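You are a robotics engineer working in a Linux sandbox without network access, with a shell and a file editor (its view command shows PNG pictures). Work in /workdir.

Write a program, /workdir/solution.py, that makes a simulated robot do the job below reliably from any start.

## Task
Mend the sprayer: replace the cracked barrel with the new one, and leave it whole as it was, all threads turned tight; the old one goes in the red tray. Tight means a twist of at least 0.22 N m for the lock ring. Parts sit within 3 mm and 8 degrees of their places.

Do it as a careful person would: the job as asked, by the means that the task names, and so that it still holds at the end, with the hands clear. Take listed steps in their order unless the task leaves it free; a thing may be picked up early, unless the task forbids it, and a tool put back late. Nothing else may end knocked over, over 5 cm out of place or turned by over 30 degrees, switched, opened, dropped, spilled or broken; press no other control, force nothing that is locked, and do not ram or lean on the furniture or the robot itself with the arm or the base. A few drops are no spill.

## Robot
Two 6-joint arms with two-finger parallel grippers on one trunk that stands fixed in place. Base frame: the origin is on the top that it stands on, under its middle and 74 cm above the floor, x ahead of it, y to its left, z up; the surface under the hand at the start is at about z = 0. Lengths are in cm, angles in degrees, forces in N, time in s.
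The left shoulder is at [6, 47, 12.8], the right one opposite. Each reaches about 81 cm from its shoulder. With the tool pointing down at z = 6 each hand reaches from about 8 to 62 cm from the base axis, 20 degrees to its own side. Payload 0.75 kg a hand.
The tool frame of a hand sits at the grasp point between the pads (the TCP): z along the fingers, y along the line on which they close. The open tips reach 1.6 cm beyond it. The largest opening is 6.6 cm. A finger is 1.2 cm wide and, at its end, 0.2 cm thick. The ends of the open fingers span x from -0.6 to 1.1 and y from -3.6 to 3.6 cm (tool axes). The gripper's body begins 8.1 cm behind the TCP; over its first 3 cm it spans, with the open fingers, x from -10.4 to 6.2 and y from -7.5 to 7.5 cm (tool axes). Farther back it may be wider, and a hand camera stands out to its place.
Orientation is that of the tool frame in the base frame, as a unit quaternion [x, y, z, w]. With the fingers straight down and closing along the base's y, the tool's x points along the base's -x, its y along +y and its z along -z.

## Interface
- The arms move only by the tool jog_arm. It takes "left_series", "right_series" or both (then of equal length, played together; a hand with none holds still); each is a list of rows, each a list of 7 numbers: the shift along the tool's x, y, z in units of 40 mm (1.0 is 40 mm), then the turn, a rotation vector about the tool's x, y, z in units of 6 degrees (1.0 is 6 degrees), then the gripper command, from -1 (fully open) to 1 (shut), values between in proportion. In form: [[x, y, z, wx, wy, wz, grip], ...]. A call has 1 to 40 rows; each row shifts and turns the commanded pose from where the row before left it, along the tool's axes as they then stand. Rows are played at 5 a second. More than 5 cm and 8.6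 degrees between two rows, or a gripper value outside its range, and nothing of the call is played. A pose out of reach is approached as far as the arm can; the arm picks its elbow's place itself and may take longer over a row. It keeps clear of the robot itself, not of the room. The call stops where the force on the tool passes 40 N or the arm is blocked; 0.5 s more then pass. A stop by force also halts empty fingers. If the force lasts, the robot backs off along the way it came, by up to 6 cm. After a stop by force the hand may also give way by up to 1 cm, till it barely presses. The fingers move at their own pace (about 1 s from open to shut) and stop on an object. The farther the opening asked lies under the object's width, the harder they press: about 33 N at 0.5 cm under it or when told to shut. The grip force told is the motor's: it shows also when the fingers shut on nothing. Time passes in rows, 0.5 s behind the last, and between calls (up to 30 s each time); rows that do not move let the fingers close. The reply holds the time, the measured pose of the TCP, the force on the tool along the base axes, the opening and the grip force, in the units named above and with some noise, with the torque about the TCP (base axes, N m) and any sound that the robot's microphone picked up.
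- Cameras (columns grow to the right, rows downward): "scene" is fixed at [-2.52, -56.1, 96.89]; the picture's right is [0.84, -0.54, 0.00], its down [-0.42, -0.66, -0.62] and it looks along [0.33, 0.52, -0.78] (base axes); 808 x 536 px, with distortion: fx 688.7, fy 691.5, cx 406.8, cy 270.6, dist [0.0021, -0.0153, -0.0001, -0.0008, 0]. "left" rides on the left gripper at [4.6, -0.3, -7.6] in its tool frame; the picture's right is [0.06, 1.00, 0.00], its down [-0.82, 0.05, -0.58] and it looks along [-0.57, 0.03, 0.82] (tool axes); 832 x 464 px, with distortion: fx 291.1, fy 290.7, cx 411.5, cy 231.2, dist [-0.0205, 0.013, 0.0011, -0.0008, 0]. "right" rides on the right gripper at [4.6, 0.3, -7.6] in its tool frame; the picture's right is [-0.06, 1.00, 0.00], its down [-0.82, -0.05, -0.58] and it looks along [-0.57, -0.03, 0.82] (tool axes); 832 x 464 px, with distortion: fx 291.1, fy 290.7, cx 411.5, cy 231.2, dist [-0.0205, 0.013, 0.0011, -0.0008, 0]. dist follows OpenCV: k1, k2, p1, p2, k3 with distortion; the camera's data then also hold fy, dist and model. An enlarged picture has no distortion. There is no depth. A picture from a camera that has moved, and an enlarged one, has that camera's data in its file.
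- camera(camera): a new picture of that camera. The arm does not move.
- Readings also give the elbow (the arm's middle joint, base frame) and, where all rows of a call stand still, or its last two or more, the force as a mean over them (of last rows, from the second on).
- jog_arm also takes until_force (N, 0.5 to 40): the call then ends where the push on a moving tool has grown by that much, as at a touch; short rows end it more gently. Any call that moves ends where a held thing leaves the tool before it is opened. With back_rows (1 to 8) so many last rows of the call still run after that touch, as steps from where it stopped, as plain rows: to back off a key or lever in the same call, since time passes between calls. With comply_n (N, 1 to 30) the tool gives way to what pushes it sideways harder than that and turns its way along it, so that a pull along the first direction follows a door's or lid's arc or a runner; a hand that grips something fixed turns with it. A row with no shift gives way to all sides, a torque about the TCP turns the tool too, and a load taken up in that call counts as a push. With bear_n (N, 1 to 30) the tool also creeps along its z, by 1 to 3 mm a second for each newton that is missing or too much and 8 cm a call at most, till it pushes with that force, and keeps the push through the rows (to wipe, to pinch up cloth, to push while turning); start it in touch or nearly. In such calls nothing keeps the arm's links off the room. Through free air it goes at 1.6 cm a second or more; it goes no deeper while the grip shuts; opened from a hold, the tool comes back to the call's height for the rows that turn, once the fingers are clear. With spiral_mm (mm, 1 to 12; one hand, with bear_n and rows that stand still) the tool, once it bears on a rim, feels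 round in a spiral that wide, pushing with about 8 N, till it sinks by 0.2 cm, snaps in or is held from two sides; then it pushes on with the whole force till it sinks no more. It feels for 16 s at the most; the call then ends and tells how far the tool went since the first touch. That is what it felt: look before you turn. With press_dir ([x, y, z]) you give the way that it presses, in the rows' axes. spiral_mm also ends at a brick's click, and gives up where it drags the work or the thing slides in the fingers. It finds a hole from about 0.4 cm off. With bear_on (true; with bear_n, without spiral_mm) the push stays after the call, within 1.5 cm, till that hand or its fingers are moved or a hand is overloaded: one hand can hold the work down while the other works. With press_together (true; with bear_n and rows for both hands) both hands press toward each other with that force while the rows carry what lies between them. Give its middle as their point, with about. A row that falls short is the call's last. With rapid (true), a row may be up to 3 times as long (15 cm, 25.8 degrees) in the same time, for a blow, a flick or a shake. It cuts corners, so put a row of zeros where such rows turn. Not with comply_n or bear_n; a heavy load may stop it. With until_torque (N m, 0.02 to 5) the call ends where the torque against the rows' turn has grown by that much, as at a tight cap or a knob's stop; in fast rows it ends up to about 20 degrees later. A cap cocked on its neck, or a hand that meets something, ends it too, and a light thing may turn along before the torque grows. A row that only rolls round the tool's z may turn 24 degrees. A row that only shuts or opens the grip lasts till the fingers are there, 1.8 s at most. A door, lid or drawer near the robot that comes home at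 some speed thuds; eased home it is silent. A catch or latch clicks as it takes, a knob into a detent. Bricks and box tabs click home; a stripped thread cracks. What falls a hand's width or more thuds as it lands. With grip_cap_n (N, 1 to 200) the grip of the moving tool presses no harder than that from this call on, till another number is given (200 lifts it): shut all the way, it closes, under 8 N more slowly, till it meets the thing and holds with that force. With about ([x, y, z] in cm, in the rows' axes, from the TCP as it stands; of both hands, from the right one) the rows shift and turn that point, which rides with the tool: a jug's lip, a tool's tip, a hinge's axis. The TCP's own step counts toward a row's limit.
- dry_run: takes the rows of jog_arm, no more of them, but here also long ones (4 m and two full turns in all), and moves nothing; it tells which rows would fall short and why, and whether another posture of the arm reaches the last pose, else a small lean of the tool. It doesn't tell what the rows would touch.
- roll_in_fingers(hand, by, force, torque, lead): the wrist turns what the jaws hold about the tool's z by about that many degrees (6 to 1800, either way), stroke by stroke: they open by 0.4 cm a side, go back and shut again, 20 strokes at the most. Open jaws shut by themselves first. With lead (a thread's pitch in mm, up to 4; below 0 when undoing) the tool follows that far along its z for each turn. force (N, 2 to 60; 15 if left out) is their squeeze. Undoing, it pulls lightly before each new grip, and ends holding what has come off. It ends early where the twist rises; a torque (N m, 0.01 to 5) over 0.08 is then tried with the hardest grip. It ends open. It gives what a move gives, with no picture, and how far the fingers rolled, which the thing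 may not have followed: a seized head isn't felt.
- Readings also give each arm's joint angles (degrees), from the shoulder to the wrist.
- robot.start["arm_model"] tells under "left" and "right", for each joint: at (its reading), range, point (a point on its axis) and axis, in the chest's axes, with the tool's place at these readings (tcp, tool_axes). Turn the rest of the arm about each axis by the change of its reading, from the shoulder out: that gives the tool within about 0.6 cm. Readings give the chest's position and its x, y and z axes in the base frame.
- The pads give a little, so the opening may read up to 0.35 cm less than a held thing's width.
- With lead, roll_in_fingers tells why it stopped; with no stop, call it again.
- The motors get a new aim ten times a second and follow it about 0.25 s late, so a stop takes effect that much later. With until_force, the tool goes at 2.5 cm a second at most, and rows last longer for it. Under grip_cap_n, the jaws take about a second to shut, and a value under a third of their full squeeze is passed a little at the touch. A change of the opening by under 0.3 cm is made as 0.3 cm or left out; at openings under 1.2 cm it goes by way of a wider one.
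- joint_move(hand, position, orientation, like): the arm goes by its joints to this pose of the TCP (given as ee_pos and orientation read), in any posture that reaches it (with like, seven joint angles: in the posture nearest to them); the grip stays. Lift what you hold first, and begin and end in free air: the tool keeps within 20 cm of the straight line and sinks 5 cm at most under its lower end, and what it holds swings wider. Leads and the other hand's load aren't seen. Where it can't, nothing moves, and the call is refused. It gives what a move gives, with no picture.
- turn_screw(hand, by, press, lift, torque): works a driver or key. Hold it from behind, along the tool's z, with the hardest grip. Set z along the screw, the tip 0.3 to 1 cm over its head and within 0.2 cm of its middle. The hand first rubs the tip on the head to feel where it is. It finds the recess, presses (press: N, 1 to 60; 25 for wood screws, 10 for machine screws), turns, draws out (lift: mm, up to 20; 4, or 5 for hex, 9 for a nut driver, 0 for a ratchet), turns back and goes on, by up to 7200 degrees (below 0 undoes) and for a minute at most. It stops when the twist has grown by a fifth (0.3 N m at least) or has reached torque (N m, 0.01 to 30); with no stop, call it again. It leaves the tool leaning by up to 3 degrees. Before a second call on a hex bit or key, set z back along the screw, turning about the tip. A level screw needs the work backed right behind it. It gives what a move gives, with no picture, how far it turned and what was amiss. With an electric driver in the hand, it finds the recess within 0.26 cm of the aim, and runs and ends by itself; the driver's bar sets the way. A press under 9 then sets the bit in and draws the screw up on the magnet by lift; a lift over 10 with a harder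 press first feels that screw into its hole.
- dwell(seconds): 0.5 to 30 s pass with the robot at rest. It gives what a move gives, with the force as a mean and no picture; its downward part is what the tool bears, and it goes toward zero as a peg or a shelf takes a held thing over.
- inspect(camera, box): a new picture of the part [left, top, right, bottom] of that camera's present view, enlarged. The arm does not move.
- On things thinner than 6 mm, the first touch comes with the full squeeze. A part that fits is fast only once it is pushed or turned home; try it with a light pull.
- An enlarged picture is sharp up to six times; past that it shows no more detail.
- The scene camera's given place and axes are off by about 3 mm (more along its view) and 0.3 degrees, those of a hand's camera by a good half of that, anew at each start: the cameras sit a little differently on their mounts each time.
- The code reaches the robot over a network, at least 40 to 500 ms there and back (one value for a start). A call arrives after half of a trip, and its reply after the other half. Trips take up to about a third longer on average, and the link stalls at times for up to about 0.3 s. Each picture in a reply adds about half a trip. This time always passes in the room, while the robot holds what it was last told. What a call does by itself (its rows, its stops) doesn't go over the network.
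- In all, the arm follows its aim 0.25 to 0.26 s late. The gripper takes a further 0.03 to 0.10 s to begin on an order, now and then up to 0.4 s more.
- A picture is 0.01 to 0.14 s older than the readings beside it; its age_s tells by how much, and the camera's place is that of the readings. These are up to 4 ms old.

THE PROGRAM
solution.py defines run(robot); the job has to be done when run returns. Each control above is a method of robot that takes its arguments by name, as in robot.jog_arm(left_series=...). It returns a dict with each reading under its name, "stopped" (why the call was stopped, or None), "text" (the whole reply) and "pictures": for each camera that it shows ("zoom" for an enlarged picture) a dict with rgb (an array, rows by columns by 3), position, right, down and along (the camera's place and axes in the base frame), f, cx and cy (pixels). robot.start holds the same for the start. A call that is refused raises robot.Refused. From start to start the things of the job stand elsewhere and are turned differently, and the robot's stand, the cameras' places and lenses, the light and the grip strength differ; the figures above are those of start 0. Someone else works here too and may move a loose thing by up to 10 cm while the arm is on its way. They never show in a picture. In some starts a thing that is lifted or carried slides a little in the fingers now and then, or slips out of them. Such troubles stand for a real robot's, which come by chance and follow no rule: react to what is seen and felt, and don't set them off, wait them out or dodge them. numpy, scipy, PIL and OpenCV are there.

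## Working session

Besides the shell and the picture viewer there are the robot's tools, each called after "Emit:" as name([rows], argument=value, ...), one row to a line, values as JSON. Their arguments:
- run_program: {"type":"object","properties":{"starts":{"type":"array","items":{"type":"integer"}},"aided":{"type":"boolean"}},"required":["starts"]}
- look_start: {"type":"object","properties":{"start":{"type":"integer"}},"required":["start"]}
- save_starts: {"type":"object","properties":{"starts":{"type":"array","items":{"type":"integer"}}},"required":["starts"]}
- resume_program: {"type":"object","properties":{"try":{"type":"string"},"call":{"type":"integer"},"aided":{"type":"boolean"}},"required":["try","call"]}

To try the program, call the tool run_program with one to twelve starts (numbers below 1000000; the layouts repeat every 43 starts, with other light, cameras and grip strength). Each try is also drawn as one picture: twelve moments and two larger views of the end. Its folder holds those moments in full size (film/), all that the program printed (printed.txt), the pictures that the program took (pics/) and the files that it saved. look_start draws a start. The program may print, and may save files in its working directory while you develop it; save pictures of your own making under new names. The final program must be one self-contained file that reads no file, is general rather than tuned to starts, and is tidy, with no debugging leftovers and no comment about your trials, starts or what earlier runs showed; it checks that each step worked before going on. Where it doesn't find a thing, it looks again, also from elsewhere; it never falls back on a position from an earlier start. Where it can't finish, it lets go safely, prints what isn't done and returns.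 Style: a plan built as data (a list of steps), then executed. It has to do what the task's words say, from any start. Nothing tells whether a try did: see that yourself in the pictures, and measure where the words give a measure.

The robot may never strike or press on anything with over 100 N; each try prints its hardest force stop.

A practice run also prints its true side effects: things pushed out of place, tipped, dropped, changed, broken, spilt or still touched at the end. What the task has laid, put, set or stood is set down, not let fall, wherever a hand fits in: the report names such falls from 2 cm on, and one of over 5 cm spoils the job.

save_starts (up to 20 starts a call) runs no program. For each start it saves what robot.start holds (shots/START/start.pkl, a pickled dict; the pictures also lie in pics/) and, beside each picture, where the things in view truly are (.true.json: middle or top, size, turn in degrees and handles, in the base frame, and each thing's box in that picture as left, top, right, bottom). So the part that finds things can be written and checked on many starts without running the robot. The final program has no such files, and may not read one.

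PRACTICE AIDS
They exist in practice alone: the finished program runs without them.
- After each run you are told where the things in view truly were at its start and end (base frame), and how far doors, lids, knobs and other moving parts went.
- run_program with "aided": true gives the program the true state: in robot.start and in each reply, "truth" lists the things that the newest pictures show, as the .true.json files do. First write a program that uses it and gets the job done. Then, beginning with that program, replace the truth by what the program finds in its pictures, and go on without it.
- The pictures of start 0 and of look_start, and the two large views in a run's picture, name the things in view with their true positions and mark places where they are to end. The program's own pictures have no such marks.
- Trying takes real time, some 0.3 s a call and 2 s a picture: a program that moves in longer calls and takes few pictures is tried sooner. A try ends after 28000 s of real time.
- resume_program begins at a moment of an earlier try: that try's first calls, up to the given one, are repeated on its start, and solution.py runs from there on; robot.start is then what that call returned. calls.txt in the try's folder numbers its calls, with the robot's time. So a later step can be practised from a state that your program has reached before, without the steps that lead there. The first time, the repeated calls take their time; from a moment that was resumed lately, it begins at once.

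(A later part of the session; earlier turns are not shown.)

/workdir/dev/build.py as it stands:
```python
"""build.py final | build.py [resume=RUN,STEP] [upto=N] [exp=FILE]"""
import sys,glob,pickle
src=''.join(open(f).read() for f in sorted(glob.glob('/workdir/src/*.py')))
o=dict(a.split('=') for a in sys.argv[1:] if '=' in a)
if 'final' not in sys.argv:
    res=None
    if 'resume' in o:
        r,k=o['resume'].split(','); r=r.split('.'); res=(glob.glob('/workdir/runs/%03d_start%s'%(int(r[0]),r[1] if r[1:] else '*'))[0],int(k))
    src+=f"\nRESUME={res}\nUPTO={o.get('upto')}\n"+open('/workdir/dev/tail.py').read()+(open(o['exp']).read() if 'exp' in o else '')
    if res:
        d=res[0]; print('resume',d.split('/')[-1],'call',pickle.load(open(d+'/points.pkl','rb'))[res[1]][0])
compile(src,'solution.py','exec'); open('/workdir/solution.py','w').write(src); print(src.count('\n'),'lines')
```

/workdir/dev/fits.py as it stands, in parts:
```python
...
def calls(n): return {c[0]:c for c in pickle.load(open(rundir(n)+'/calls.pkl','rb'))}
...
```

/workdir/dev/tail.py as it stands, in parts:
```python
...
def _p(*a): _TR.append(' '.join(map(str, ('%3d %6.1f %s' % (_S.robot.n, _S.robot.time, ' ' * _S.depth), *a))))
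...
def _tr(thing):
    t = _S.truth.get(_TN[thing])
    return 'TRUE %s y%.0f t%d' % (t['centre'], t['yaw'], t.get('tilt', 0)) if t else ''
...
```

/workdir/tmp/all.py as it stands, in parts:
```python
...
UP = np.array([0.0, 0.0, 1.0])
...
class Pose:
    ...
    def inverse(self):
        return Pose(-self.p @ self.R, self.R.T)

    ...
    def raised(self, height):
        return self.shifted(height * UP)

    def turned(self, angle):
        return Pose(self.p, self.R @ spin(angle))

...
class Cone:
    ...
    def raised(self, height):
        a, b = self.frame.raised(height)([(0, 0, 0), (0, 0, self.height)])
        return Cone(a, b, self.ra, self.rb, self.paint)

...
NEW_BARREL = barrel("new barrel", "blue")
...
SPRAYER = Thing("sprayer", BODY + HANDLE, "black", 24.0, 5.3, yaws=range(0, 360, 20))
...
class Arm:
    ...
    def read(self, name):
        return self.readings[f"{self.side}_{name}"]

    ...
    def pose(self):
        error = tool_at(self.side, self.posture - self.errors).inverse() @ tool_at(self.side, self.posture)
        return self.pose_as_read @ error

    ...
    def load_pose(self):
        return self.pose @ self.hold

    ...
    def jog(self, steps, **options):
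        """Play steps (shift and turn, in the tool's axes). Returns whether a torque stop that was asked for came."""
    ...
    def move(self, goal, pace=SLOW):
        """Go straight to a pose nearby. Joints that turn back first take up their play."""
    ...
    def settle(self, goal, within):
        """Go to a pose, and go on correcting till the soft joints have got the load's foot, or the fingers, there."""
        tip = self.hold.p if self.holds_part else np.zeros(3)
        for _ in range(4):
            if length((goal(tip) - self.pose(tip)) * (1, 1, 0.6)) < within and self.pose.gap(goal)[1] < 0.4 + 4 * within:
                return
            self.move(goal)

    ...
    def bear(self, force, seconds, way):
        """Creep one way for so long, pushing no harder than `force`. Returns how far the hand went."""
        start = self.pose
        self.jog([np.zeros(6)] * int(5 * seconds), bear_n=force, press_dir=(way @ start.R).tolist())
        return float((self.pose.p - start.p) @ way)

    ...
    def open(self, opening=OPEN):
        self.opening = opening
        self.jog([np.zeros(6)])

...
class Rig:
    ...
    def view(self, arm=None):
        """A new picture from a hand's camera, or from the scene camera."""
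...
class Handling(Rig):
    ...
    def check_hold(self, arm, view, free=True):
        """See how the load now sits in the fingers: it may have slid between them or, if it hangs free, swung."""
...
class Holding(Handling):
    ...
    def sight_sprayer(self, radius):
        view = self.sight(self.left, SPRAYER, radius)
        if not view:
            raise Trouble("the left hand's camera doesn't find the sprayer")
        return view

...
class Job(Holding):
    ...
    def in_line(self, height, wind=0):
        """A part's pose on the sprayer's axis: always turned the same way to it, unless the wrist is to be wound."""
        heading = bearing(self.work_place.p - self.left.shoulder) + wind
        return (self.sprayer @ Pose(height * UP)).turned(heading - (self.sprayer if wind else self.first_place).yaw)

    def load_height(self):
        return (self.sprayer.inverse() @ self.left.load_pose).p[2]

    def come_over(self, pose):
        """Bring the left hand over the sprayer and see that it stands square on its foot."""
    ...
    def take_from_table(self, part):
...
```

```bash
cd /workdir/runs; for s in 0 1 2 5 11 13 15; do echo == $s; awk '/STEP 8/{f=1} /STEP 9/{f=0} f' 021_start$s/trace.txt | awk '/insert/{g=1} g' | grep "bear\|hold\|locate sprayer" | awk '/locate sprayer/{s=$(NF-1)} /hold/{h=$(NF-3)} /bear/{print s,h,$0}' | cut -c1-150; done; grep -h "spot " 021_start*/trace.txt | awk '{print $4,$5,$6,$7,$8,$9,$10,$11,$12}' | sort | head -70
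```

```text
== 0
y-65 y168 167  370.9   bear L [4.00 4.00] 2.02 [33.14 15.87 25.15] w2.81 F[ 7.8 -9.7 10.5] tw0.02 q6 -12.6
y-65 y168 168  375.9   bear L [4.00 4.00] -0.00 [33.13 15.9  25.15] w2.81 F[ 6.  -6.1  9.7] tw-0.03 q6 -12.6
y-64 y175 178  395.0   bear L [4.00 4.00] 4.32 [33.04 15.83 22.66] w2.81 F[  9.4 -11.6   4.5] tw-0.00 q6 -20.6
y-64 y175 179  400.0   bear L [4.00 4.00] 4.04 [33.07 15.83 18.62] w2.81 F[ 6.2 -7.4  3.1] tw0.04 q6 -20.6
y-64 y175 180  403.1   bear L [4.00 2.09] 0.64 [33.07 15.88 17.98] w2.81 F[ 5.6 -6.   6.6] tw0.00 q6 -20.5
== 1
y-69 y156 167  344.6   bear L [4.00 4.00] 1.26 [18.85  7.26 26.01] w2.81 F[ 3.5 -8.3  6.1] tw-0.01 q6 3.4
y-69 y164 179  365.1   bear L [4.00 4.00] 1.93 [18.79  7.04 25.27] w2.81 F[  3.8 -11.7   9.7] tw0.01 q6 -4.0
y-69 y164 180  370.0   bear L [4.00 4.00] 0.04 [18.75  7.1  25.23] w2.81 F[0.3 2.  0.4] tw0.04 q6 -4.0
y-69 y171 190  386.5   bear L [4.00 4.00] 4.54 [18.75  7.07 22.71] w2.81 F[  4.9 -13.1   5.2] tw-0.02 q6 -10.7
y-69 y171 191  391.3   bear L [4.00 4.00] 4.17 [18.63  7.06 18.55] w2.81 F[ 3.3 -8.3  2.9] tw-0.02 q6 -10.6
y-69 y171 192  393.9   bear L [4.00 1.91] 0.46 [18.63  7.06 18.09] w2.81 F[  4.1 -10.6   7.6] tw0.00 q6 -10.5
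== 2
y-79 y63 168  285.9   bear L [4.00 4.00] 1.71 [36.67 18.59 25.2 ] w2.77 F[ 8.8 -7.3 10.8] tw-0.02 q6 -3.5
y-79 y63 169  290.5   bear L [4.00 4.00] 0.00 [36.66 18.61 25.19] w2.77 F[ 2.3 -1.3  4.2] tw-0.02 q6 -3.4
y-79 y70 179  304.4   bear L [4.00 4.00] 4.44 [36.34 18.58 22.75] w2.77 F[ 9.  -8.9  4.1] tw-0.01 q6 -12.3
y-79 y70 180  309.0   bear L [4.00 4.00] 4.29 [36.3  18.61 18.46] w2.77 F[ 8.  -6.9  3.1] tw0.00 q6 -12.3
y-79 y70 181  311.4   bear L [4.00 1.82] 0.40 [36.35 18.6  18.06] w2.77 F[ 5.2 -4.2  4.7] tw-0.05 q6 -12.3
== 5
y-80 y-81 164  319.3   bear L [4.00 4.00] 4.26 [27.38 12.94 22.8 ] w2.84 F[  7.2 -10.4   3.2] tw0.02 q6 -4.5
y-80 y-81 165  324.0   bear L [4.00 4.00] 4.02 [27.34 12.97 18.78] w2.84 F[ 5.1 -6.2  2.7] tw-0.01 q6 -4.5
y-80 y-81 166  326.7   bear L [4.00 2.12] 0.80 [27.34 12.97 17.98] w2.84 F[ 2.8 -3.6  7.6] tw0.02 q6 -4.4
y-80 y-81 167  329.0   bear L [4.00 1.61] 0.01 [27.33 12.97 17.97] w2.84 F[ 2.7 -2.1  6.6] tw-0.00 q6 -4.5
== 11
y-75 y103 168  344.3   bear L [4.00 4.00] 4.33 [17.53  6.81 22.67] w2.84 F[  4.5 -13.1   3.5] tw0.01 q6 -4.7
y-75 y103 169  349.3   bear L [4.00 4.00] 4.20 [17.29  6.86 18.47] w2.84 F[  3.  -10.6   1.7] tw0.01 q6 -4.7
y-75 y103 170  352.0   bear L [4.00 1.93] 0.50 [17.31  6.89 17.97] w2.84 F[ 2.4 -6.6  5.3] tw-0.03 q6 -4.7
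== 13
y-106 y107 184  319.6   bear L [4.00 4.00] 4.43 [26.63 11.12 22.23] w2.83 F[  7.9 -12.2   3.1] tw-0.02 q6 6.7
y-106 y107 185  324.2   bear L [4.00 4.00] 3.93 [26.56 11.03 18.3 ] w2.83 F[ 3.6 -4.5  3.8] tw-0.05 q6 6.7
y-106 y107 186  326.7   bear L [4.00 2.10] 0.33 [26.53 10.93 17.97] w2.83 F[ 4.  -6.4  7.9] tw-0.03 q6 6.6
== 15
y-3 y-152 175  312.0   bear L [4.00 4.00] 4.92 [14.27  3.97 21.97] w2.85 F[  2.5 -13.6   4.4] tw0.02 q6 -20.1
y-3 y-152 176  316.6   bear L [4.00 4.00] 4.18 [14.24  3.81 17.8 ] w2.85 F[ 1.3 -7.5  9.7] tw0.08 q6 -20.0
y-3 y-152 177  318.8   bear L [4.00 1.62] -0.01 [14.24  3.81 17.8 ] w2.85 F[ 1.5 -4.5  6.9] tw0.00 q6 -20.0
dosing cup 16.5 q0.87 h16.44 t1; q0.89 h16.48 t1;
dosing cup 16.5 q0.94 h16.42 t1; q0.96 h16.51 t0;
dosing cup 16.5 q0.94 h16.47 t1; q0.96 h16.51 t1;
dosing cup 16.5 q0.94 h16.49 t0; q0.95 h16.70 t2;
dosing cup 16.5 q0.96 h16.51 t0; q0.97 h16.53 t0;
dosing cup 16.5 q0.97 h16.48 t1; q0.94 h16.64 t2;
dosing cup 16.5 q0.99 h16.48 t0; q0.99 h16.61 t1;
dosing cup 16.5 q0.99 h16.50 t0; q0.98 h16.54 t0;
dosing cup 16.5 q0.99 h16.51 t0; q0.99 h16.55 t1;
dosing cup 16.5 q1.00 h16.52 t0; q1.00 h16.54 t0;
dosing cup 16.5 q1.00 h16.52 t0; q1.00 h16.59 t1;
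lock ring 15.2 q0.92 h15.23 t2; q0.90 h15.34 t3;
lock ring 15.2 q0.93 h15.19 t2; q0.93 h15.32 t4;
lock ring 15.2 q0.94 h15.25 t3; q0.84 h15.24 t1;
lock ring 15.2 q0.96 h15.19 t0; q0.91 h15.32 t2;
lock ring 15.2 q0.96 h15.29 t3; q0.98 h15.33 t4;
lock ring 15.2 q0.97 h15.16 t1; q0.92 h15.33 t3;
lock ring 15.2 q0.98 h15.12 t2; q0.95 h15.23 t4;
lock ring 15.2 q0.98 h15.16 t3; q0.92 h15.25 t2;
lock ring 15.2 q0.98 h15.19 t1; q0.97 h15.32 t2;
lock ring 15.2 q1.00 h15.08 t1; q0.98 h15.12 t0;
lock ring 15.2 q1.00 h15.10 t1; q0.86 h15.35 t2;
new barrel 7.3 q0.89 h7.51 t1; q0.91 h7.60 t2;
new barrel 7.3 q0.94 h7.32 t1; q0.95 h7.38 t1;
new barrel 7.3 q0.98 h7.39 t1; q0.98 h7.46 t1;
new barrel 7.3 q0.99 h7.46 t0; q1.00 h7.53 t0;
new barrel 7.3 q0.99 h7.47 t0; q0.99 h7.51 t0;
new barrel 7.3 q1.00 h7.41 t1; q1.00 h7.46 t1;
new barrel 7.3 q1.00 h7.41 t1; q1.00 h7.46 t1;
new barrel 7.3 q1.00 h7.42 t0; q1.00 h7.47 t0;
new barrel 7.3 q1.00 h7.44 t0; q1.00 h7.49 t0;
new barrel 7.3 q1.00 h7.47 t0; q1.00 h7.52 t0;
new barrel 7.3 q1.00 h7.48 t0; q1.00 h7.52 t1;
plunger 10.9 q0.95 h11.07 t1; q0.96 h11.22 t2; q0.94
plunger 10.9 q0.96 h11.14 t3; q0.97 h11.24 t3; q0.97
plunger 10.9 q0.97 h11.07 t3; q0.99 h11.13 t2; q1.00
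plunger 10.9 q0.97 h11.11 t2; q1.00 h11.23 t2; q0.99
plunger 10.9 q0.97 h11.18 t3; q0.95 h11.32 t2; q0.94
plunger 10.9 q0.97 h11.21 t3; q0.97 h11.29 t4; q0.99
plunger 10.9 q0.99 h11.17 t4; q0.98 h11.22 t4; q1.00
plunger 10.9 q0.99 h11.23 t3; q1.00 h11.29 t3; q1.00
plunger 10.9 q1.00 h10.95 t1; q1.00 h11.03 t2; q0.96
plunger 10.9 q1.00 h11.08 t2; q1.00 h11.14 t3; q1.00
plunger 10.9 q1.00 h11.13 t3; q0.98 h11.22 t3; q0.98
```

```bash
cd /workdir/dev; sed -n 1,30p fits.py; python3 - <<'E'
from fits import *
C=calls('21.12')
for k in list(range(36,45))+list(range(134,143))+[186,188]:
    n,name,kw,r=C[k]
    if 'right_ee_pos' in r: print(k,name,np.array(r['right_ee_pos']),np.array(r['right_contact_force']),r['right_grip_width'],np.array(r['left_ee_pos']))
import cv2
ims=[]
for k in (43,138,141,152,187):
    for kk in (k,k+1,k-1):
        r=C[kk][3]
        if r['pictures']:
            p=list(r['pictures'].values())[0]; im=cv2.imdecode(p['rgb'],1)[...,::-1]; ims.append(cv2.resize(im,(832,464))); print(kk); break
ims.append(ims[-1]*0)
cv2.imwrite('../tmp/a.png',np.vstack([np.hstack(ims[i:i+2]) for i in (0,2,4)]))
E
```

```text
"""fits.py RUN [call numbers...] [-full] -> tmp/a.png overlays of the fits"""
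from load import *
RESUME=None;UPTO=None
exec(open('/workdir/dev/tail.py').read()); fit_outline=_fo; Bench.hunt=_hunt
def rundir(n):
    n=str(n).split('.'); return glob.glob('/workdir/runs/%03d_start%s'%(int(n[0]),n[1] if n[1:] else '*'))[0]
def calls(n): return {c[0]:c for c in pickle.load(open(rundir(n)+'/calls.pkl','rb'))}
def fits(n): return _loads(open(rundir(n)+'/fits.pkl','rb').read())
def picture(C,k):
    p=dict(list(C[k][3]['pictures'].values())[0]); p['rgb']=cv2.imdecode(p['rgb'],1); return p
def view_of(C,f):
    v=View(picture(C,f['n'])); v.pose=f['cam']; b=cv2.imdecode(f['blocked'],0).astype(np.float32); b[b==255]=1e3; v.blocked_at=b; return v
if __name__=='__main__':
    n=sys.argv[1]; ks=[int(a) for a in sys.argv[2:] if a[0]!='-']; C=calls(n); ims=[];labels=[]
    full='-full' in sys.argv; W=660 if full or '-big' in sys.argv else 400
    for f in fits(n):
        if ks and f['n'] not in ks: continue
        ims.append(draw(view_of(C,f),[(f['shape'],f['fit'].pose)],crop=not full,size=W,others=f['others'])); labels.append('%d q%.2f s%.2f'%(f['n'],f['fit'].quality,f['fit'].share))
    sheet(ims,'/workdir/tmp/a.png',min(len(ims),3 if W>400 else 5),W,labels); print(len(ims))
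36 jog_arm [ 22.45 -10.65  10.23] [-2.3 -6.7  1.5] 5.02 [28.47 46.03 32.9 ]
37 jog_arm [ 22.46 -10.55  10.22] [-0.5 -4.6  2.1] 1.61 [28.47 46.03 32.91]
38 jog_arm [20.09 -7.1  10.27] [ 0.  -8.4  2.3] 1.61 [28.47 46.03 32.91]
39 jog_arm [17.37 -3.09 10.29] [ 1.2 -9.6  2.7] 1.61 [28.47 46.03 32.91]
40 jog_arm [14.92  0.42 10.31] [ 2.2 -9.3  3.7] 1.61 [28.46 46.03 32.91]
41 jog_arm [14.9   0.46 10.31] [ 1.1 -8.1  2.8] 1.61 [16.34 15.92 26.69]
42 jog_arm [14.61  0.55 10.35] [ 1.4 -7.9  2.1] 5.02 [16.36 15.89 26.67]
44 jog_arm [14.53  0.65 10.43] [ 1.8 -5.9  1.7] 1.61 [16.35 15.87 26.69]
134 jog_arm [14.26  0.84 10.42] [ 0.1 -0.2  1.1] 1.61 [21.57  4.68 19.51]
135 jog_arm [14.26  0.84 10.42] [ 0.1 -0.1  1.1] 1.61 [21.5   4.59 18.71]
136 jog_arm [14.26  0.83 10.42] [-0.8  0.3  0.8] 1.61 [21.55  4.58 18.49]
137 jog_arm [14.26  0.83 10.42] [-0.6  0.4  0.7] 1.61 [21.52  4.65 20.11]
139 jog_arm [14.73  0.98 10.98] [ -0.2   1.7 -10.7] 1.63 [21.48  4.46 27.83]
140 jog_arm [15.01  1.06 11.39] [-1.   1.5 -7.8] 1.61 [21.    4.32 29.17]
142 jog_arm [15.09  1.14 11.61] [ 0.   2.2 -7.8] 1.61 [20.82 27.61 15.36]
186 jog_arm [15.22  1.25 12.42] [ 0.4  0.6 -2.5] 1.61 [21.79  5.27 30.53]
188 jog_arm [15.22  1.26 12.44] [ 0.6 -0.1 -2.9] 5.02 [21.82  5.22 30.52]
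43
138
141
152
187
```

View /workdir/tmp/a.png

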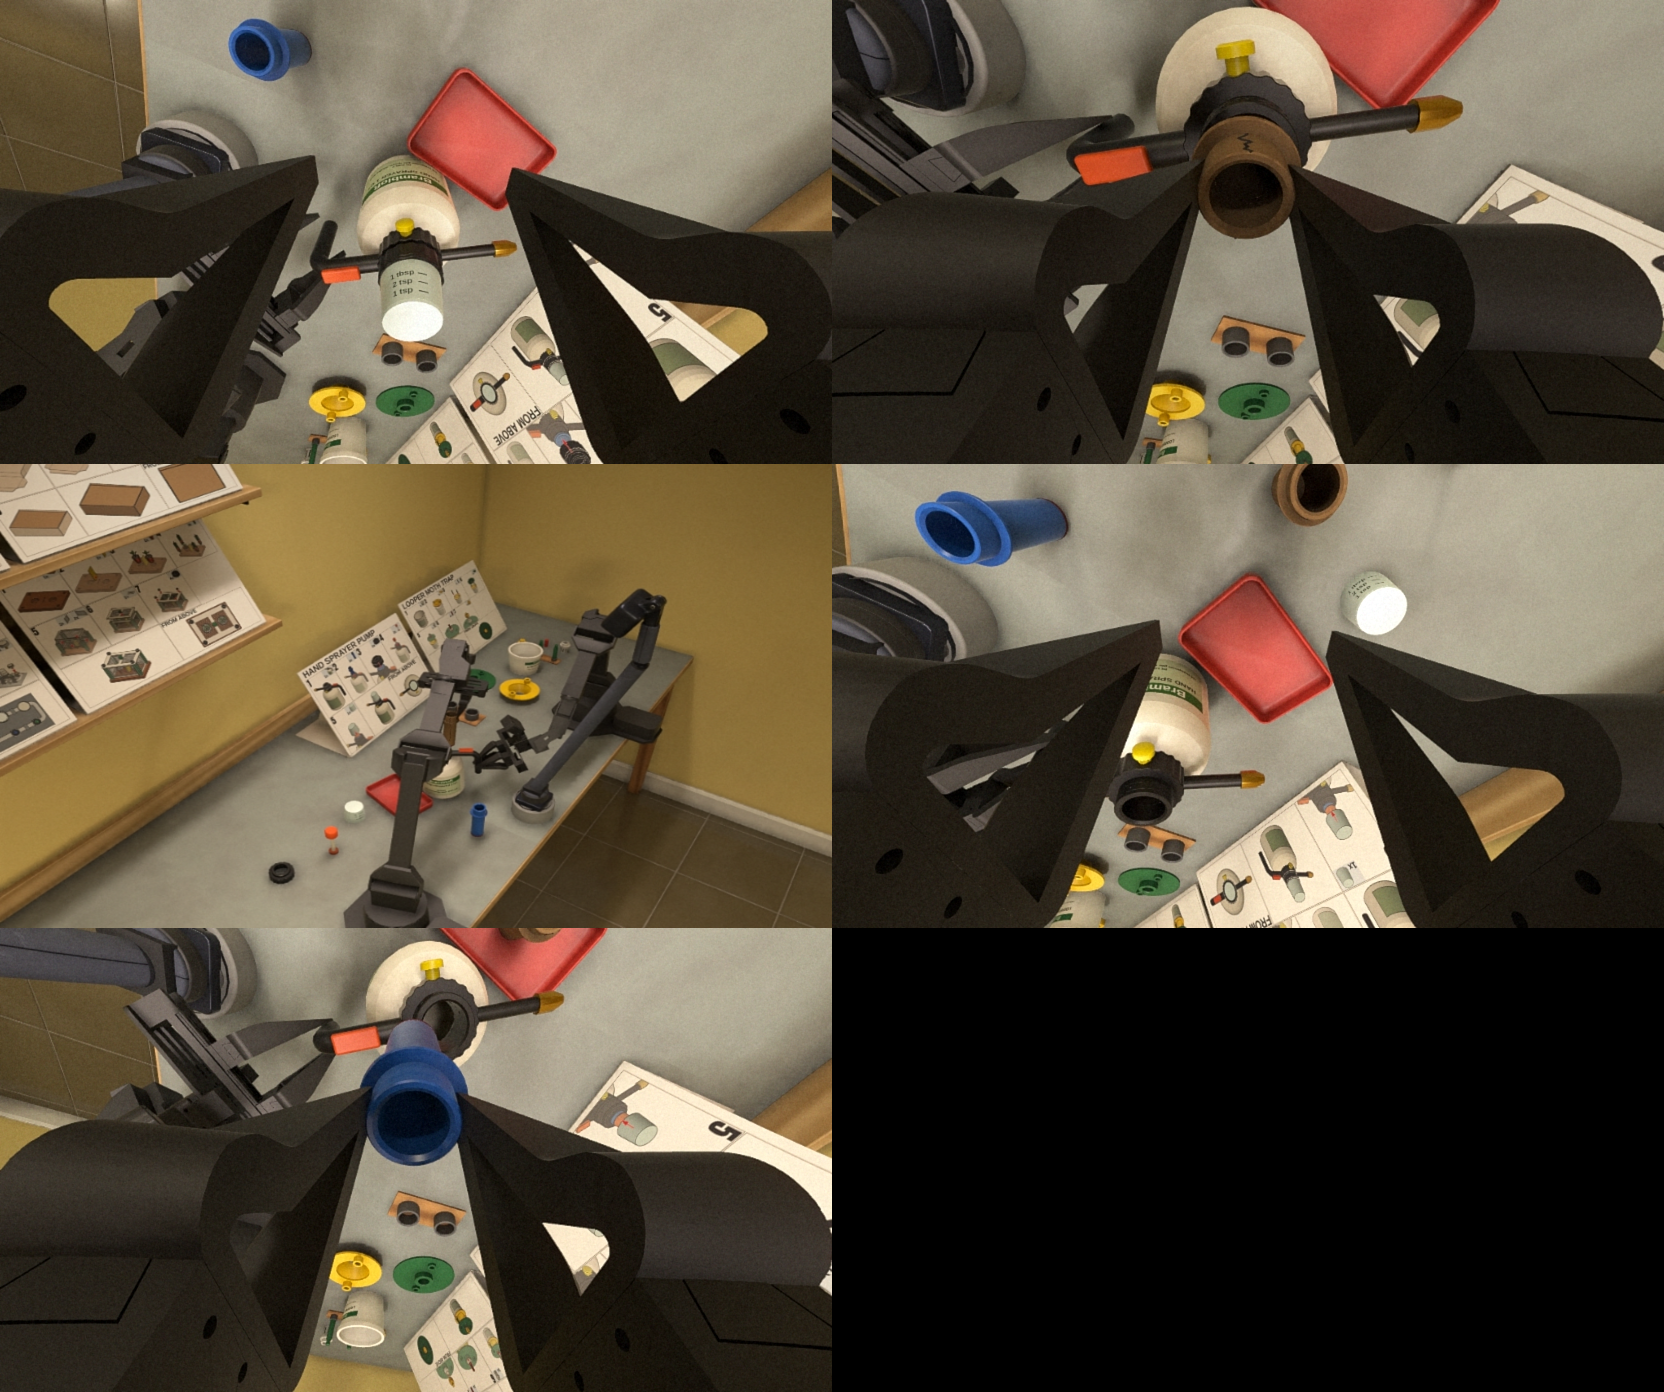

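```bash
cd /workdir/dev; cat > x22.py <<'E'

def experiment(job):
    arm, part = job.left, NEW_BARREL
    job.take_from_table(part)
    def goal(h, t): return job.in_line(h).turned(t) @ arm.hold.inverse()
    def state(tag, look=False):
        if look: job.view(arm)
        _p('@@', tag, 'h %.2f' % job.load_height(), 'F', np.array(arm.read('contact_force')), 'yaw %.1f tw %.2f w %.2f' % (arm.load_pose.yaw, arm.twist, arm.read('grip_width')), 'R', job.right.pose.p, *((_tr(part), _tr(SPRAYER)) if look else ()))
    def screw(angle, rows, force, way):
        arm.jog([(0, 0, 0, 0, 0, angle / rows)] * rows, bear_n=force, press_dir=(way @ arm.pose.R).tolist())
    for t, sense, rate, force in ((0, 1, 2, 4), (0, -1, 2, 4), (7, 1, 2, 2), (14, 1, 1, 4), (7, -1, 4, 4)):
        job.check_hold(arm, job.come_over(goal(part.mouth + 2.5, t)))
        arm.settle(goal(part.mouth + 1.8, t), 0.3)
        job.check_hold(arm, job.sight_sprayer(0.6))
        arm.settle(goal(part.mouth + 0.9, t), 0.13)
        state('start %s %s %s %s' % (t, sense, rate, force), True)
        arm.move(arm.pose.raised(-0.35)); arm.bear(force, 10 / force, -UP); state('  stuck')
        for k in range(6):
            screw(sense * rate * 6, 6, force, -UP); state('  screw', k in (2, 5))
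            if job.load_height() < 11: break
        arm.bear(4.0, 3, -UP); state('  sunk', True)
        for k in range(8):
            gone = arm.bear(4.0, 2, UP); state('  up')
            if job.load_height() > 16.5: break
            if gone < 1: screw(-sense * 12, 6, 4.0, UP); state('  unscrew')
        state('  out', True)
E
python3 build.py resume=21.4,8 upto=8 exp=x22.py
```

```text
resume 021_start4 call 151
1938 lines
```

Emit:
resume_program(try="021_start4", call=151, aided=true)

```text
start 4: the program ran to its end; ended at 480 s after 135 calls; force stops 0; side effects: hs barrel is still touched; hs tank is still touched; picture: runs/022_start4/film.png
truly, at the start (base frame, cm): hand sprayer middle [23.2, -13.6, 7.9], turned -69.0 degrees; barrel middle [37.1, -16.9, 5.3], turned -42.0 degrees; dosing cup middle [23.1, -13.5, 18.5], turned -69.0 degrees; lock ring middle [23.1, -13.5, 15.9], turned -69.0 degrees; scrap top [31.7, 7.3, 0.4], turned -112.0 degrees; trap funnel middle [27.9, -50.0, 2.2], turned -90.0 degrees; trap roof middle [43.4, -50.0, 0.9], turned -90.0 degrees; trap bucket middle [34.4, -65.0, 4.3], turned -90.0 degrees
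truly, at the end (base frame, cm): hand sprayer middle [13.8, 6.3, 8.0], turned -66.0 degrees; barrel middle [13.9, 6.4, 22.4], turned 120.0 degrees; pump plunger middle [34.0, 31.7, 4.5], turned -21.0 degrees; dosing cup middle [36.1, 19.6, 2.1], turned -52.0 degrees; lock ring middle [25.9, 33.3, 1.3], turned 24.0 degrees; cracked barrel middle [31.9, 7.4, 5.7], turned -43.0 degrees; scrap top [31.7, 7.3, 0.4], turned -112.0 degrees; red tray middle [31.7, 7.3, 1.2], turned -112.0 degrees; leaflet middle [59.3, -11.5, 13.3], turned -90.0 degrees
```

```bash
cd /workdir/runs; grep "@@" 022_start4/trace.txt | cut -c1-200
```

```text
167  291.2  @@ start 0 1 2 4 h 16.67 F [  2.6 -13.7   4.6] yaw -76.6 tw 0.01 w 2.78 R [16.87 -1.23  8.82] TRUE [14.2, 6.7, 22.0] y-30 t1 TRUE [14.3, 6.6, 7.9] y-69 t0
169  295.1  @@   stuck h 14.49 F [  2.  -12.4  10.1] yaw -76.8 tw 0.01 w 2.78 R [16.87 -1.23  8.82]
170  296.9  @@   screw h 14.14 F [ 2.  -8.4  4.8] yaw -88.6 tw 0.03 w 2.78 R [16.87 -1.23  8.82]
171  298.7  @@   screw h 13.77 F [-2.1  0.5  0.5] yaw -98.5 tw 0.25 w 2.78 R [16.88 -1.22  8.82]
173  300.4  @@   screw h 13.67 F [ 0.5 -3.6  3.3] yaw -112.3 tw 0.02 w 2.78 R [16.9  -1.22  8.83] TRUE [14.4, 6.8, 19.0] y-65 t1 TRUE [14.3, 6.6, 7.9] y-69 t1
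174  302.4  @@   screw h 12.35 F [ 0.2 -8.1 11.5] yaw -122.8 tw 0.32 w 2.78 R [16.91 -1.23  8.82]
175  304.1  @@   screw h 12.28 F [-1.4 -4.   8.3] yaw -134.7 tw 0.36 w 2.78 R [16.92 -1.24  8.81]
177  305.9  @@   screw h 11.88 F [-0.5 -0.2  3.1] yaw -148.5 tw 0.03 w 2.78 R [16.95 -1.24  8.81] TRUE [14.5, 6.7, 17.2] y-102 t1 TRUE [14.4, 6.6, 8.0] y-69 t1
179  309.7  @@   sunk h 8.63 F [-0.4 -1.1  5.3] yaw -148.6 tw 0.01 w 2.78 R [16.99 -1.25  8.8 ] TRUE [14.6, 6.7, 13.9] y-102 t1 TRUE [14.5, 6.6, 8.0] y-69 t1
180  312.4  @@   up h 10.22 F [-1.5  7.7 -6.1] yaw -148.5 tw 0.00 w 2.78 R [17.   -1.24  8.81]
181  315.0  @@   up h 11.90 F [ -2.6  10.6 -12.1] yaw -148.5 tw -0.05 w 2.78 R [16.94 -1.19  8.87]
182  317.6  @@   up h 11.97 F [-2.2  6.5 -8.1] yaw -148.5 tw 0.03 w 2.78 R [16.94 -1.18  8.89]
183  319.3  @@   unscrew h 12.45 F [ -1.2   9.1 -13. ] yaw -138.4 tw -0.25 w 2.78 R [16.79 -1.15  8.89]
184  321.9  @@   up h 12.50 F [ -1.1   8.1 -10.1] yaw -138.1 tw -0.21 w 2.78 R [16.79 -1.14  8.92]
185  323.7  @@   unscrew h 12.75 F [ -2.    9.  -10.9] yaw -126.9 tw -0.28 w 2.78 R [16.73 -1.13  8.92]
186  326.2  @@   up h 12.79 F [ -0.8   7.5 -11.2] yaw -126.7 tw -0.26 w 2.78 R [16.72 -1.12  8.94]
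187  328.0  @@   unscrew h 13.26 F [-2.2  8.4 -6.2] yaw -113.3 tw -0.02 w 2.78 R [16.82 -1.18  8.84]
188  330.6  @@   up h 15.80 F [-2.1 11.1 -7.6] yaw -113.0 tw -0.04 w 2.78 R [16.81 -1.19  8.83]
189  333.2  @@   up h 18.04 F [-2.5 12.7 -8.9] yaw -113.0 tw -0.04 w 2.78 R [16.8  -1.19  8.82]
190  333.2  @@   out h 18.04 F [-2.5 12.7 -8.9] yaw -113.0 tw -0.04 w 2.78 R [16.8  -1.19  8.82] TRUE [14.4, 6.8, 23.4] y-67 t2 TRUE [14.2, 6.6, 7.9] y-69 t1
197  340.3  @@ start 0 -1 2 4 h 16.74 F [-0.1 -1.6 -5.1] yaw -76.5 tw 0.04 w 2.78 R [16.8  -1.2   8.82] TRUE [14.3, 6.6, 22.1] y-31 t1 TRUE [14.2, 6.6, 7.9] y-69 t1
199  344.6  @@   stuck h 14.47 F [  2.  -11.7   9.5] yaw -76.5 tw 0.04 w 2.78 R [16.79 -1.2   8.81]
200  346.4  @@   screw h 14.39 F [  3.2 -10.7   9.5] yaw -66.4 tw -0.30 w 2.78 R [16.79 -1.2   8.82]
201  348.2  @@   screw h 14.11 F [ 1.4 -7.3  5.1] yaw -52.6 tw 0.00 w 2.78 R [16.79 -1.19  8.82]
203  350.0  @@   screw h 13.55 F [  2.6 -10.5  11.1] yaw -42.7 tw -0.24 w 2.78 R [16.8  -1.19  8.82] TRUE [14.1, 6.7, 18.9] y3 t1 TRUE [14.1, 6.6, 7.9] y-68 t0
204  351.9  @@   screw h 13.47 F [0.1 1.3 0.5] yaw -30.8 tw -0.31 w 2.78 R [16.81 -1.19  8.83]
205  353.7  @@   screw h 12.08 F [ 1.  -6.4  4.2] yaw -16.7 tw 0.00 w 2.78 R [16.82 -1.18  8.83]
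207  355.4  @@   screw h 11.97 F [-0.3 -4.   7.8] yaw -6.4 tw -0.31 w 2.78 R [16.83 -1.19  8.83] TRUE [13.9, 6.5, 17.3] y39 t0 TRUE [13.9, 6.5, 7.9] y-67 t0
209  359.2  @@   sunk h 11.96 F [ 1.1 -7.3 12.7] yaw -5.8 tw -0.21 w 2.78 R [16.83 -1.18  8.83] TRUE [13.9, 6.6, 17.3] y40 t0 TRUE [13.9, 6.5, 7.9] y-66 t0
210  361.9  @@   up h 12.13 F [ -0.8   9.8 -12.7] yaw -5.2 tw -0.12 w 2.78 R [16.75 -1.1   8.91]
211  363.7  @@   unscrew h 12.28 F [ -2.1   9.7 -11.6] yaw -13.9 tw 0.23 w 2.78 R [16.78 -1.1   8.92]
212  366.3  @@   up h 12.34 F [ -2.4  10.2 -14.4] yaw -14.4 tw 0.22 w 2.78 R [16.74 -1.07  8.97]
213  368.1  @@   unscrew h 13.04 F [-1.3  1.2 -2.7] yaw -27.8 tw 0.04 w 2.78 R [16.7  -1.13  8.83]
214  370.6  @@   up h 15.56 F [-2.4 12.5 -6.4] yaw -28.2 tw -0.04 w 2.78 R [16.69 -1.15  8.81]
215  373.2  @@   up h 17.71 F [-2.2 13.  -9.4] yaw -28.4 tw -0.04 w 2.78 R [16.69 -1.15  8.81]
216  373.2  @@   out h 17.71 F [-2.2 13.  -9.4] yaw -28.4 tw -0.04 w 2.78 R [16.69 -1.15  8.81] TRUE [14.1, 6.9, 23.1] y17 t1 TRUE [14.1, 6.6, 7.9] y-68 t0
222  378.8  @@ start 7 1 2 2 h 16.70 F [  3.2 -16.    6.6] yaw -69.2 tw -0.02 w 2.78 R [16.69 -1.17  8.8 ] TRUE [14.0, 6.7, 22.1] y-24 t1 TRUE [14.1, 6.6, 7.9] y-68 t0
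224  385.3  @@   stuck h 15.20 F [  2. -12.   8.] yaw -69.1 tw 0.03 w 2.78 R [16.68 -1.17  8.8 ]
225  387.2  @@   screw h 14.89 F [  0.2 -10.2   5.4] yaw -80.6 tw 0.02 w 2.78 R [16.69 -1.17  8.8 ]
226  389.1  @@   screw h 14.43 F [  0.4 -12.1  10.4] yaw -91.1 tw 0.31 w 2.78 R [16.7  -1.17  8.8 ]
228  390.8  @@   screw h 14.39 F [  2.4 -11.7   8.6] yaw -103.3 tw 0.32 w 2.78 R [16.71 -1.17  8.8 ] TRUE [14.3, 6.8, 19.8] y-58 t1 TRUE [14.1, 6.6, 7.9] y-69 t1
229  392.8  @@   screw h 14.12 F [ 1.3 -8.9  5.5] yaw -116.7 tw 0.05 w 2.78 R [16.72 -1.17  8.81]
230  394.7  @@   screw h 13.95 F [-1.  -5.3  4.6] yaw -127.0 tw 0.32 w 2.78 R [16.73 -1.17  8.81]
232  396.4  @@   screw h 13.87 F [ 1.3 -8.7  4.9] yaw -140.7 tw 0.01 w 2.78 R [16.75 -1.18  8.81] TRUE [14.4, 6.8, 19.2] y-95 t1 TRUE [14.2, 6.6, 8.0] y-69 t1
234  400.2  @@   sunk h 10.43 F [  0.7 -11.4   4. ] yaw -140.9 tw 0.05 w 2.78 R [16.77 -1.17  8.81] TRUE [14.4, 6.7, 15.7] y-96 t1 TRUE [14.2, 6.6, 8.0] y-69 t1
235  402.9  @@   up h 12.17 F [-1.5  2.7 -5. ] yaw -141.1 tw -0.03 w 2.78 R [16.72 -1.15  8.85]
236  405.5  @@   up h 14.70 F [-2.7  8.8 -6.4] yaw -141.1 tw 0.00 w 2.78 R [16.7  -1.16  8.83]
237  408.1  @@   up h 17.07 F [-2.4 12.2 -7.9] yaw -141.1 tw -0.06 w 2.78 R [16.7  -1.17  8.83]
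238  408.1  @@   out h 17.07 F [-2.4 12.2 -7.9] yaw -141.1 tw -0.06 w 2.78 R [16.7  -1.17  8.83] TRUE [14.3, 7.0, 22.4] y-96 t2 TRUE [14.1, 6.6, 7.9] y-69 t1
245  415.9  @@ start 14 1 1 4 h 16.63 F [  3.2 -16.9   6.7] yaw -62.6 tw 0.03 w 2.78 R [16.7  -1.18  8.82] TRUE [14.1, 6.6, 22.1] y-17 t1 TRUE [14.1, 6.6, 7.9] y-69 t1
247  419.8  @@   stuck h 14.40 F [  2.9 -13.8   9.2] yaw -62.7 tw 0.02 w 2.78 R [16.68 -1.18  8.81]
248  421.6  @@   screw h 14.39 F [ 0.  -4.1  5. ] yaw -66.5 tw 0.32 w 2.78 R [16.68 -1.18  8.82]
249  423.4  @@   screw h 14.34 F [ 0.3 -4.2  8. ] yaw -72.4 tw 0.27 w 2.78 R [16.68 -1.18  8.82]
251  425.4  @@   screw h 14.15 F [ 0.8 -3.9  5.1] yaw -80.5 tw 0.03 w 2.78 R [16.68 -1.18  8.82] TRUE [14.2, 6.8, 19.5] y-35 t1 TRUE [14.1, 6.6, 7.9] y-69 t0
252  427.3  @@   screw h 12.48 F [ 0.1 -7.2  5. ] yaw -86.3 tw 0.03 w 2.78 R [16.68 -1.18  8.82]
253  429.1  @@   screw h 11.70 F [-0.1 -3.9  5.4] yaw -90.6 tw 0.33 w 2.78 R [16.68 -1.18  8.82]
255  430.8  @@   screw h 11.65 F [-2.6  8.  -2.1] yaw -96.7 tw 0.30 w 2.78 R [16.69 -1.17  8.83] TRUE [14.2, 6.8, 17.1] y-51 t2 TRUE [14.1, 6.6, 7.9] y-69 t0
257  434.6  @@   sunk h 11.63 F [-0.3 -0.9  9.4] yaw -97.3 tw 0.25 w 2.78 R [16.67 -1.18  8.82] TRUE [14.2, 6.8, 17.1] y-52 t2 TRUE [14.1, 6.6, 7.9] y-69 t0
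258  437.3  @@   up h 11.74 F [ -1.2  10.1 -11.9] yaw -97.8 tw 0.11 w 2.78 R [16.67 -1.11  8.89]
259  439.1  @@   unscrew h 11.98 F [-1.1  5.1 -6.2] yaw -87.0 tw -0.03 w 2.78 R [16.58 -1.14  8.83]
260  441.6  @@   up h 14.45 F [-2.1  9.4 -6.7] yaw -86.9 tw -0.04 w 2.78 R [16.58 -1.15  8.82]
261  444.2  @@   up h 16.67 F [-1.4 11.2 -7.5] yaw -87.0 tw -0.06 w 2.78 R [16.58 -1.16  8.82]
262  444.2  @@   out h 16.67 F [-1.4 11.2 -7.5] yaw -87.0 tw -0.06 w 2.78 R [16.58 -1.16  8.82] TRUE [14.1, 6.9, 22.1] y-42 t2 TRUE [14.0, 6.6, 7.9] y-68 t1
269  450.2  @@ start 7 -1 4 4 h 16.66 F [  3.1 -11.6   3.8] yaw -69.1 tw -0.04 w 2.78 R [16.58 -1.16  8.81] TRUE [13.9, 6.7, 22.1] y-24 t0 TRUE [14.0, 6.6, 7.9] y-68 t1
271  454.2  @@   stuck h 15.19 F [ 1.6 -8.4  4.9] yaw -69.2 tw 0.04 w 2.78 R [16.58 -1.17  8.81]
272  455.9  @@   screw h 14.43 F [  2.1 -10.3   9.6] yaw -45.9 tw -0.04 w 2.78 R [16.6  -1.17  8.81]
273  457.7  @@   screw h 14.23 F [-0.1 -7.4  4.5] yaw -22.0 tw 0.03 w 2.78 R [16.66 -1.17  8.83]
275  459.5  @@   screw h 13.84 F [-0.6  3.2 -0.7] yaw 0.8 tw -0.31 w 2.78 R [16.68 -1.17  8.83] TRUE [13.6, 6.5, 19.2] y46 t2 TRUE [13.7, 6.4, 7.9] y-66 t0
276  461.4  @@   screw h 13.05 F [  2.4 -11.2  11.9] yaw 24.8 tw -0.27 w 2.78 R [16.7  -1.17  8.83]
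277  463.3  @@   screw h 12.62 F [ 1.  -7.8 10.5] yaw 48.4 tw -0.32 w 2.78 R [16.71 -1.17  8.83]
279  465.3  @@   screw h 12.22 F [ 0.6 -2.9  3.1] yaw 74.1 tw 0.03 w 2.78 R [16.75 -1.19  8.82] TRUE [13.8, 6.3, 17.6] y119 t3 TRUE [13.7, 6.4, 7.9] y-66 t0
281  469.0  @@   sunk h 8.92 F [-0.6 -2.8  4.3] yaw 74.6 tw 0.00 w 2.78 R [16.83 -1.21  8.78] TRUE [13.9, 6.4, 14.3] y120 t3 TRUE [13.9, 6.3, 8.0] y-66 t1
282  471.7  @@   up h 10.52 F [-1.5  5.1 -6.5] yaw 74.5 tw -0.01 w 2.78 R [16.84 -1.2   8.78]
283  474.3  @@   up h 12.42 F [-1.5  7.  -5.9] yaw 74.6 tw -0.04 w 2.78 R [16.74 -1.2   8.75]
284  476.9  @@   up h 14.83 F [-2.  11.3 -7.5] yaw 74.5 tw -0.06 w 2.78 R [16.74 -1.2   8.75]
285  479.5  @@   up h 17.00 F [-1.4 11.3 -8.6] yaw 74.4 tw -0.04 w 2.78 R [16.74 -1.21  8.75]
286  479.5  @@   out h 17.00 F [-1.4 11.3 -8.6] yaw 74.4 tw -0.04 w 2.78 R [16.74 -1.21  8.75] TRUE [13.9, 6.4, 22.4] y120 t1 TRUE [13.8, 6.3, 8.0] y-66 t1
```

```bash
cd /workdir/dev; python3 - <<'E'
import json,glob
for s in range(20):
    T=[]
    for f in glob.glob(f'../shots/{s}/pics/*.true.json'):
        d=json.load(open(f)); d=d if isinstance(d,list) else d.get('things',d)
        T+=d
    seen={}
    for t in T:
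        c=t.get('centre') or t.get('top') or t.get('middle'); seen[(t['name'],tuple(c))]=t
    L=sorted(k[1] for k in seen if k[0]=='leaflet')
    far={k[0]:k[1][0] for k in seen if k[0] in('hand sprayer','barrel','red tray')}
    back=max([35]+[v+{'hand sprayer':5.3,'barrel':2,'red tray':5}[n]+2.5 for n,v in far.items()])
    print(s,'back %.1f'%back,len(far),L,[seen[k].get('size') for k in seen if k[0]=='leaflet'][:1])
E
cat ../shots/12/pics/*scene.json | head -30; ls ../shots/12/pics
```

```text
0 back 44.8 3 [(60.1, 5.3, 13.3), (61.5, -40.0, 13.3)] [[42.0, 19.3, 26.5]]
1 back 38.8 3 [(58.5, 15.3, 13.3), (61.5, -40.0, 13.3)] [[42.0, 19.3, 26.5]]
2 back 51.4 3 [(61.3, 2.0, 13.3)] [[42.0, 19.3, 26.5]]
3 back 42.3 3 [(58.8, -8.2, 13.3), (62.5, 51.0, 69.3)] [[42.0, 19.3, 26.5]]
4 back 41.6 2 [] []
5 back 40.1 3 [(54.6, 21.3, 13.3), (56.5, -40.0, 13.3)] [[42.0, 19.3, 26.5]]
6 back 38.2 3 [(60.0, -7.8, 13.3)] [[42.0, 19.3, 26.5]]
7 back 40.9 3 [(55.6, 21.2, 13.3), (56.5, -40.0, 13.3)] [[42.0, 19.3, 26.5]]
8 back 35.0 3 [(46.2, 0.0, 13.3), (51.5, -45.0, 13.3)] [[42.0, 19.3, 26.5]]
9 back 49.6 3 [(60.4, 10.5, 13.3), (61.5, -45.0, 13.3)] [[42.0, 19.3, 26.5]]
10 back 48.6 3 [(60.2, 8.9, 13.3), (61.5, -45.0, 13.3)] [[42.0, 19.3, 26.5]]
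11 back 35.0 2 [(56.5, -60.0, 13.3), (57.5, 46.0, 69.3)] [[42.0, 19.3, 26.5]]
12 back 41.6 2 [(58.6, -13.1, 13.3), (62.5, 46.0, 69.3)] [[42.0, 19.3, 26.5]]
13 back 36.1 3 [(59.4, 4.6, 13.3), (61.5, -40.0, 13.3)] [[42.0, 19.3, 26.5]]
14 back 35.1 3 [(48.7, -0.8, 13.3), (51.5, -50.0, 13.3)] [[42.0, 19.3, 26.5]]
15 back 35.0 3 [(48.1, 10.9, 13.3), (51.5, -50.0, 13.3)] [[42.0, 19.3, 26.5]]
16 back 42.9 3 [(59.2, 8.6, 13.3), (61.5, -45.0, 13.3)] [[42.0, 19.3, 26.5]]
17 back 35.0 3 [(50.7, 7.3, 13.3), (51.5, -50.0, 13.3)] [[42.0, 19.3, 26.5]]
18 back 39.6 3 [(53.2, 2.2, 13.3)] [[42.0, 19.3, 26.5]]
19 back 39.0 3 [(50.3, 7.4, 13.3), (51.5, -45.0, 13.3)] [[42.0, 19.3, 26.5]]
{"position": [-45.35, 114.34, 134.37], "right": [-0.8239, -0.5667, 0.0], "down": [-0.3521, 0.5119, -0.7836], "along": [0.4441, -0.6456, -0.6213], "f": 719.7, "cx": 406.8, "cy": 270.6, "fy": 722.5, "dist": [0.0021, -0.0153, -0.0001, -0.0008, 0], "model": "radial", "age_s": 0.12}000_left.json
000_left.png
000_left.true.json
000_right.json
000_right.png
000_right.true.json
000_scene.json
000_scene.png
000_scene.true.json
```

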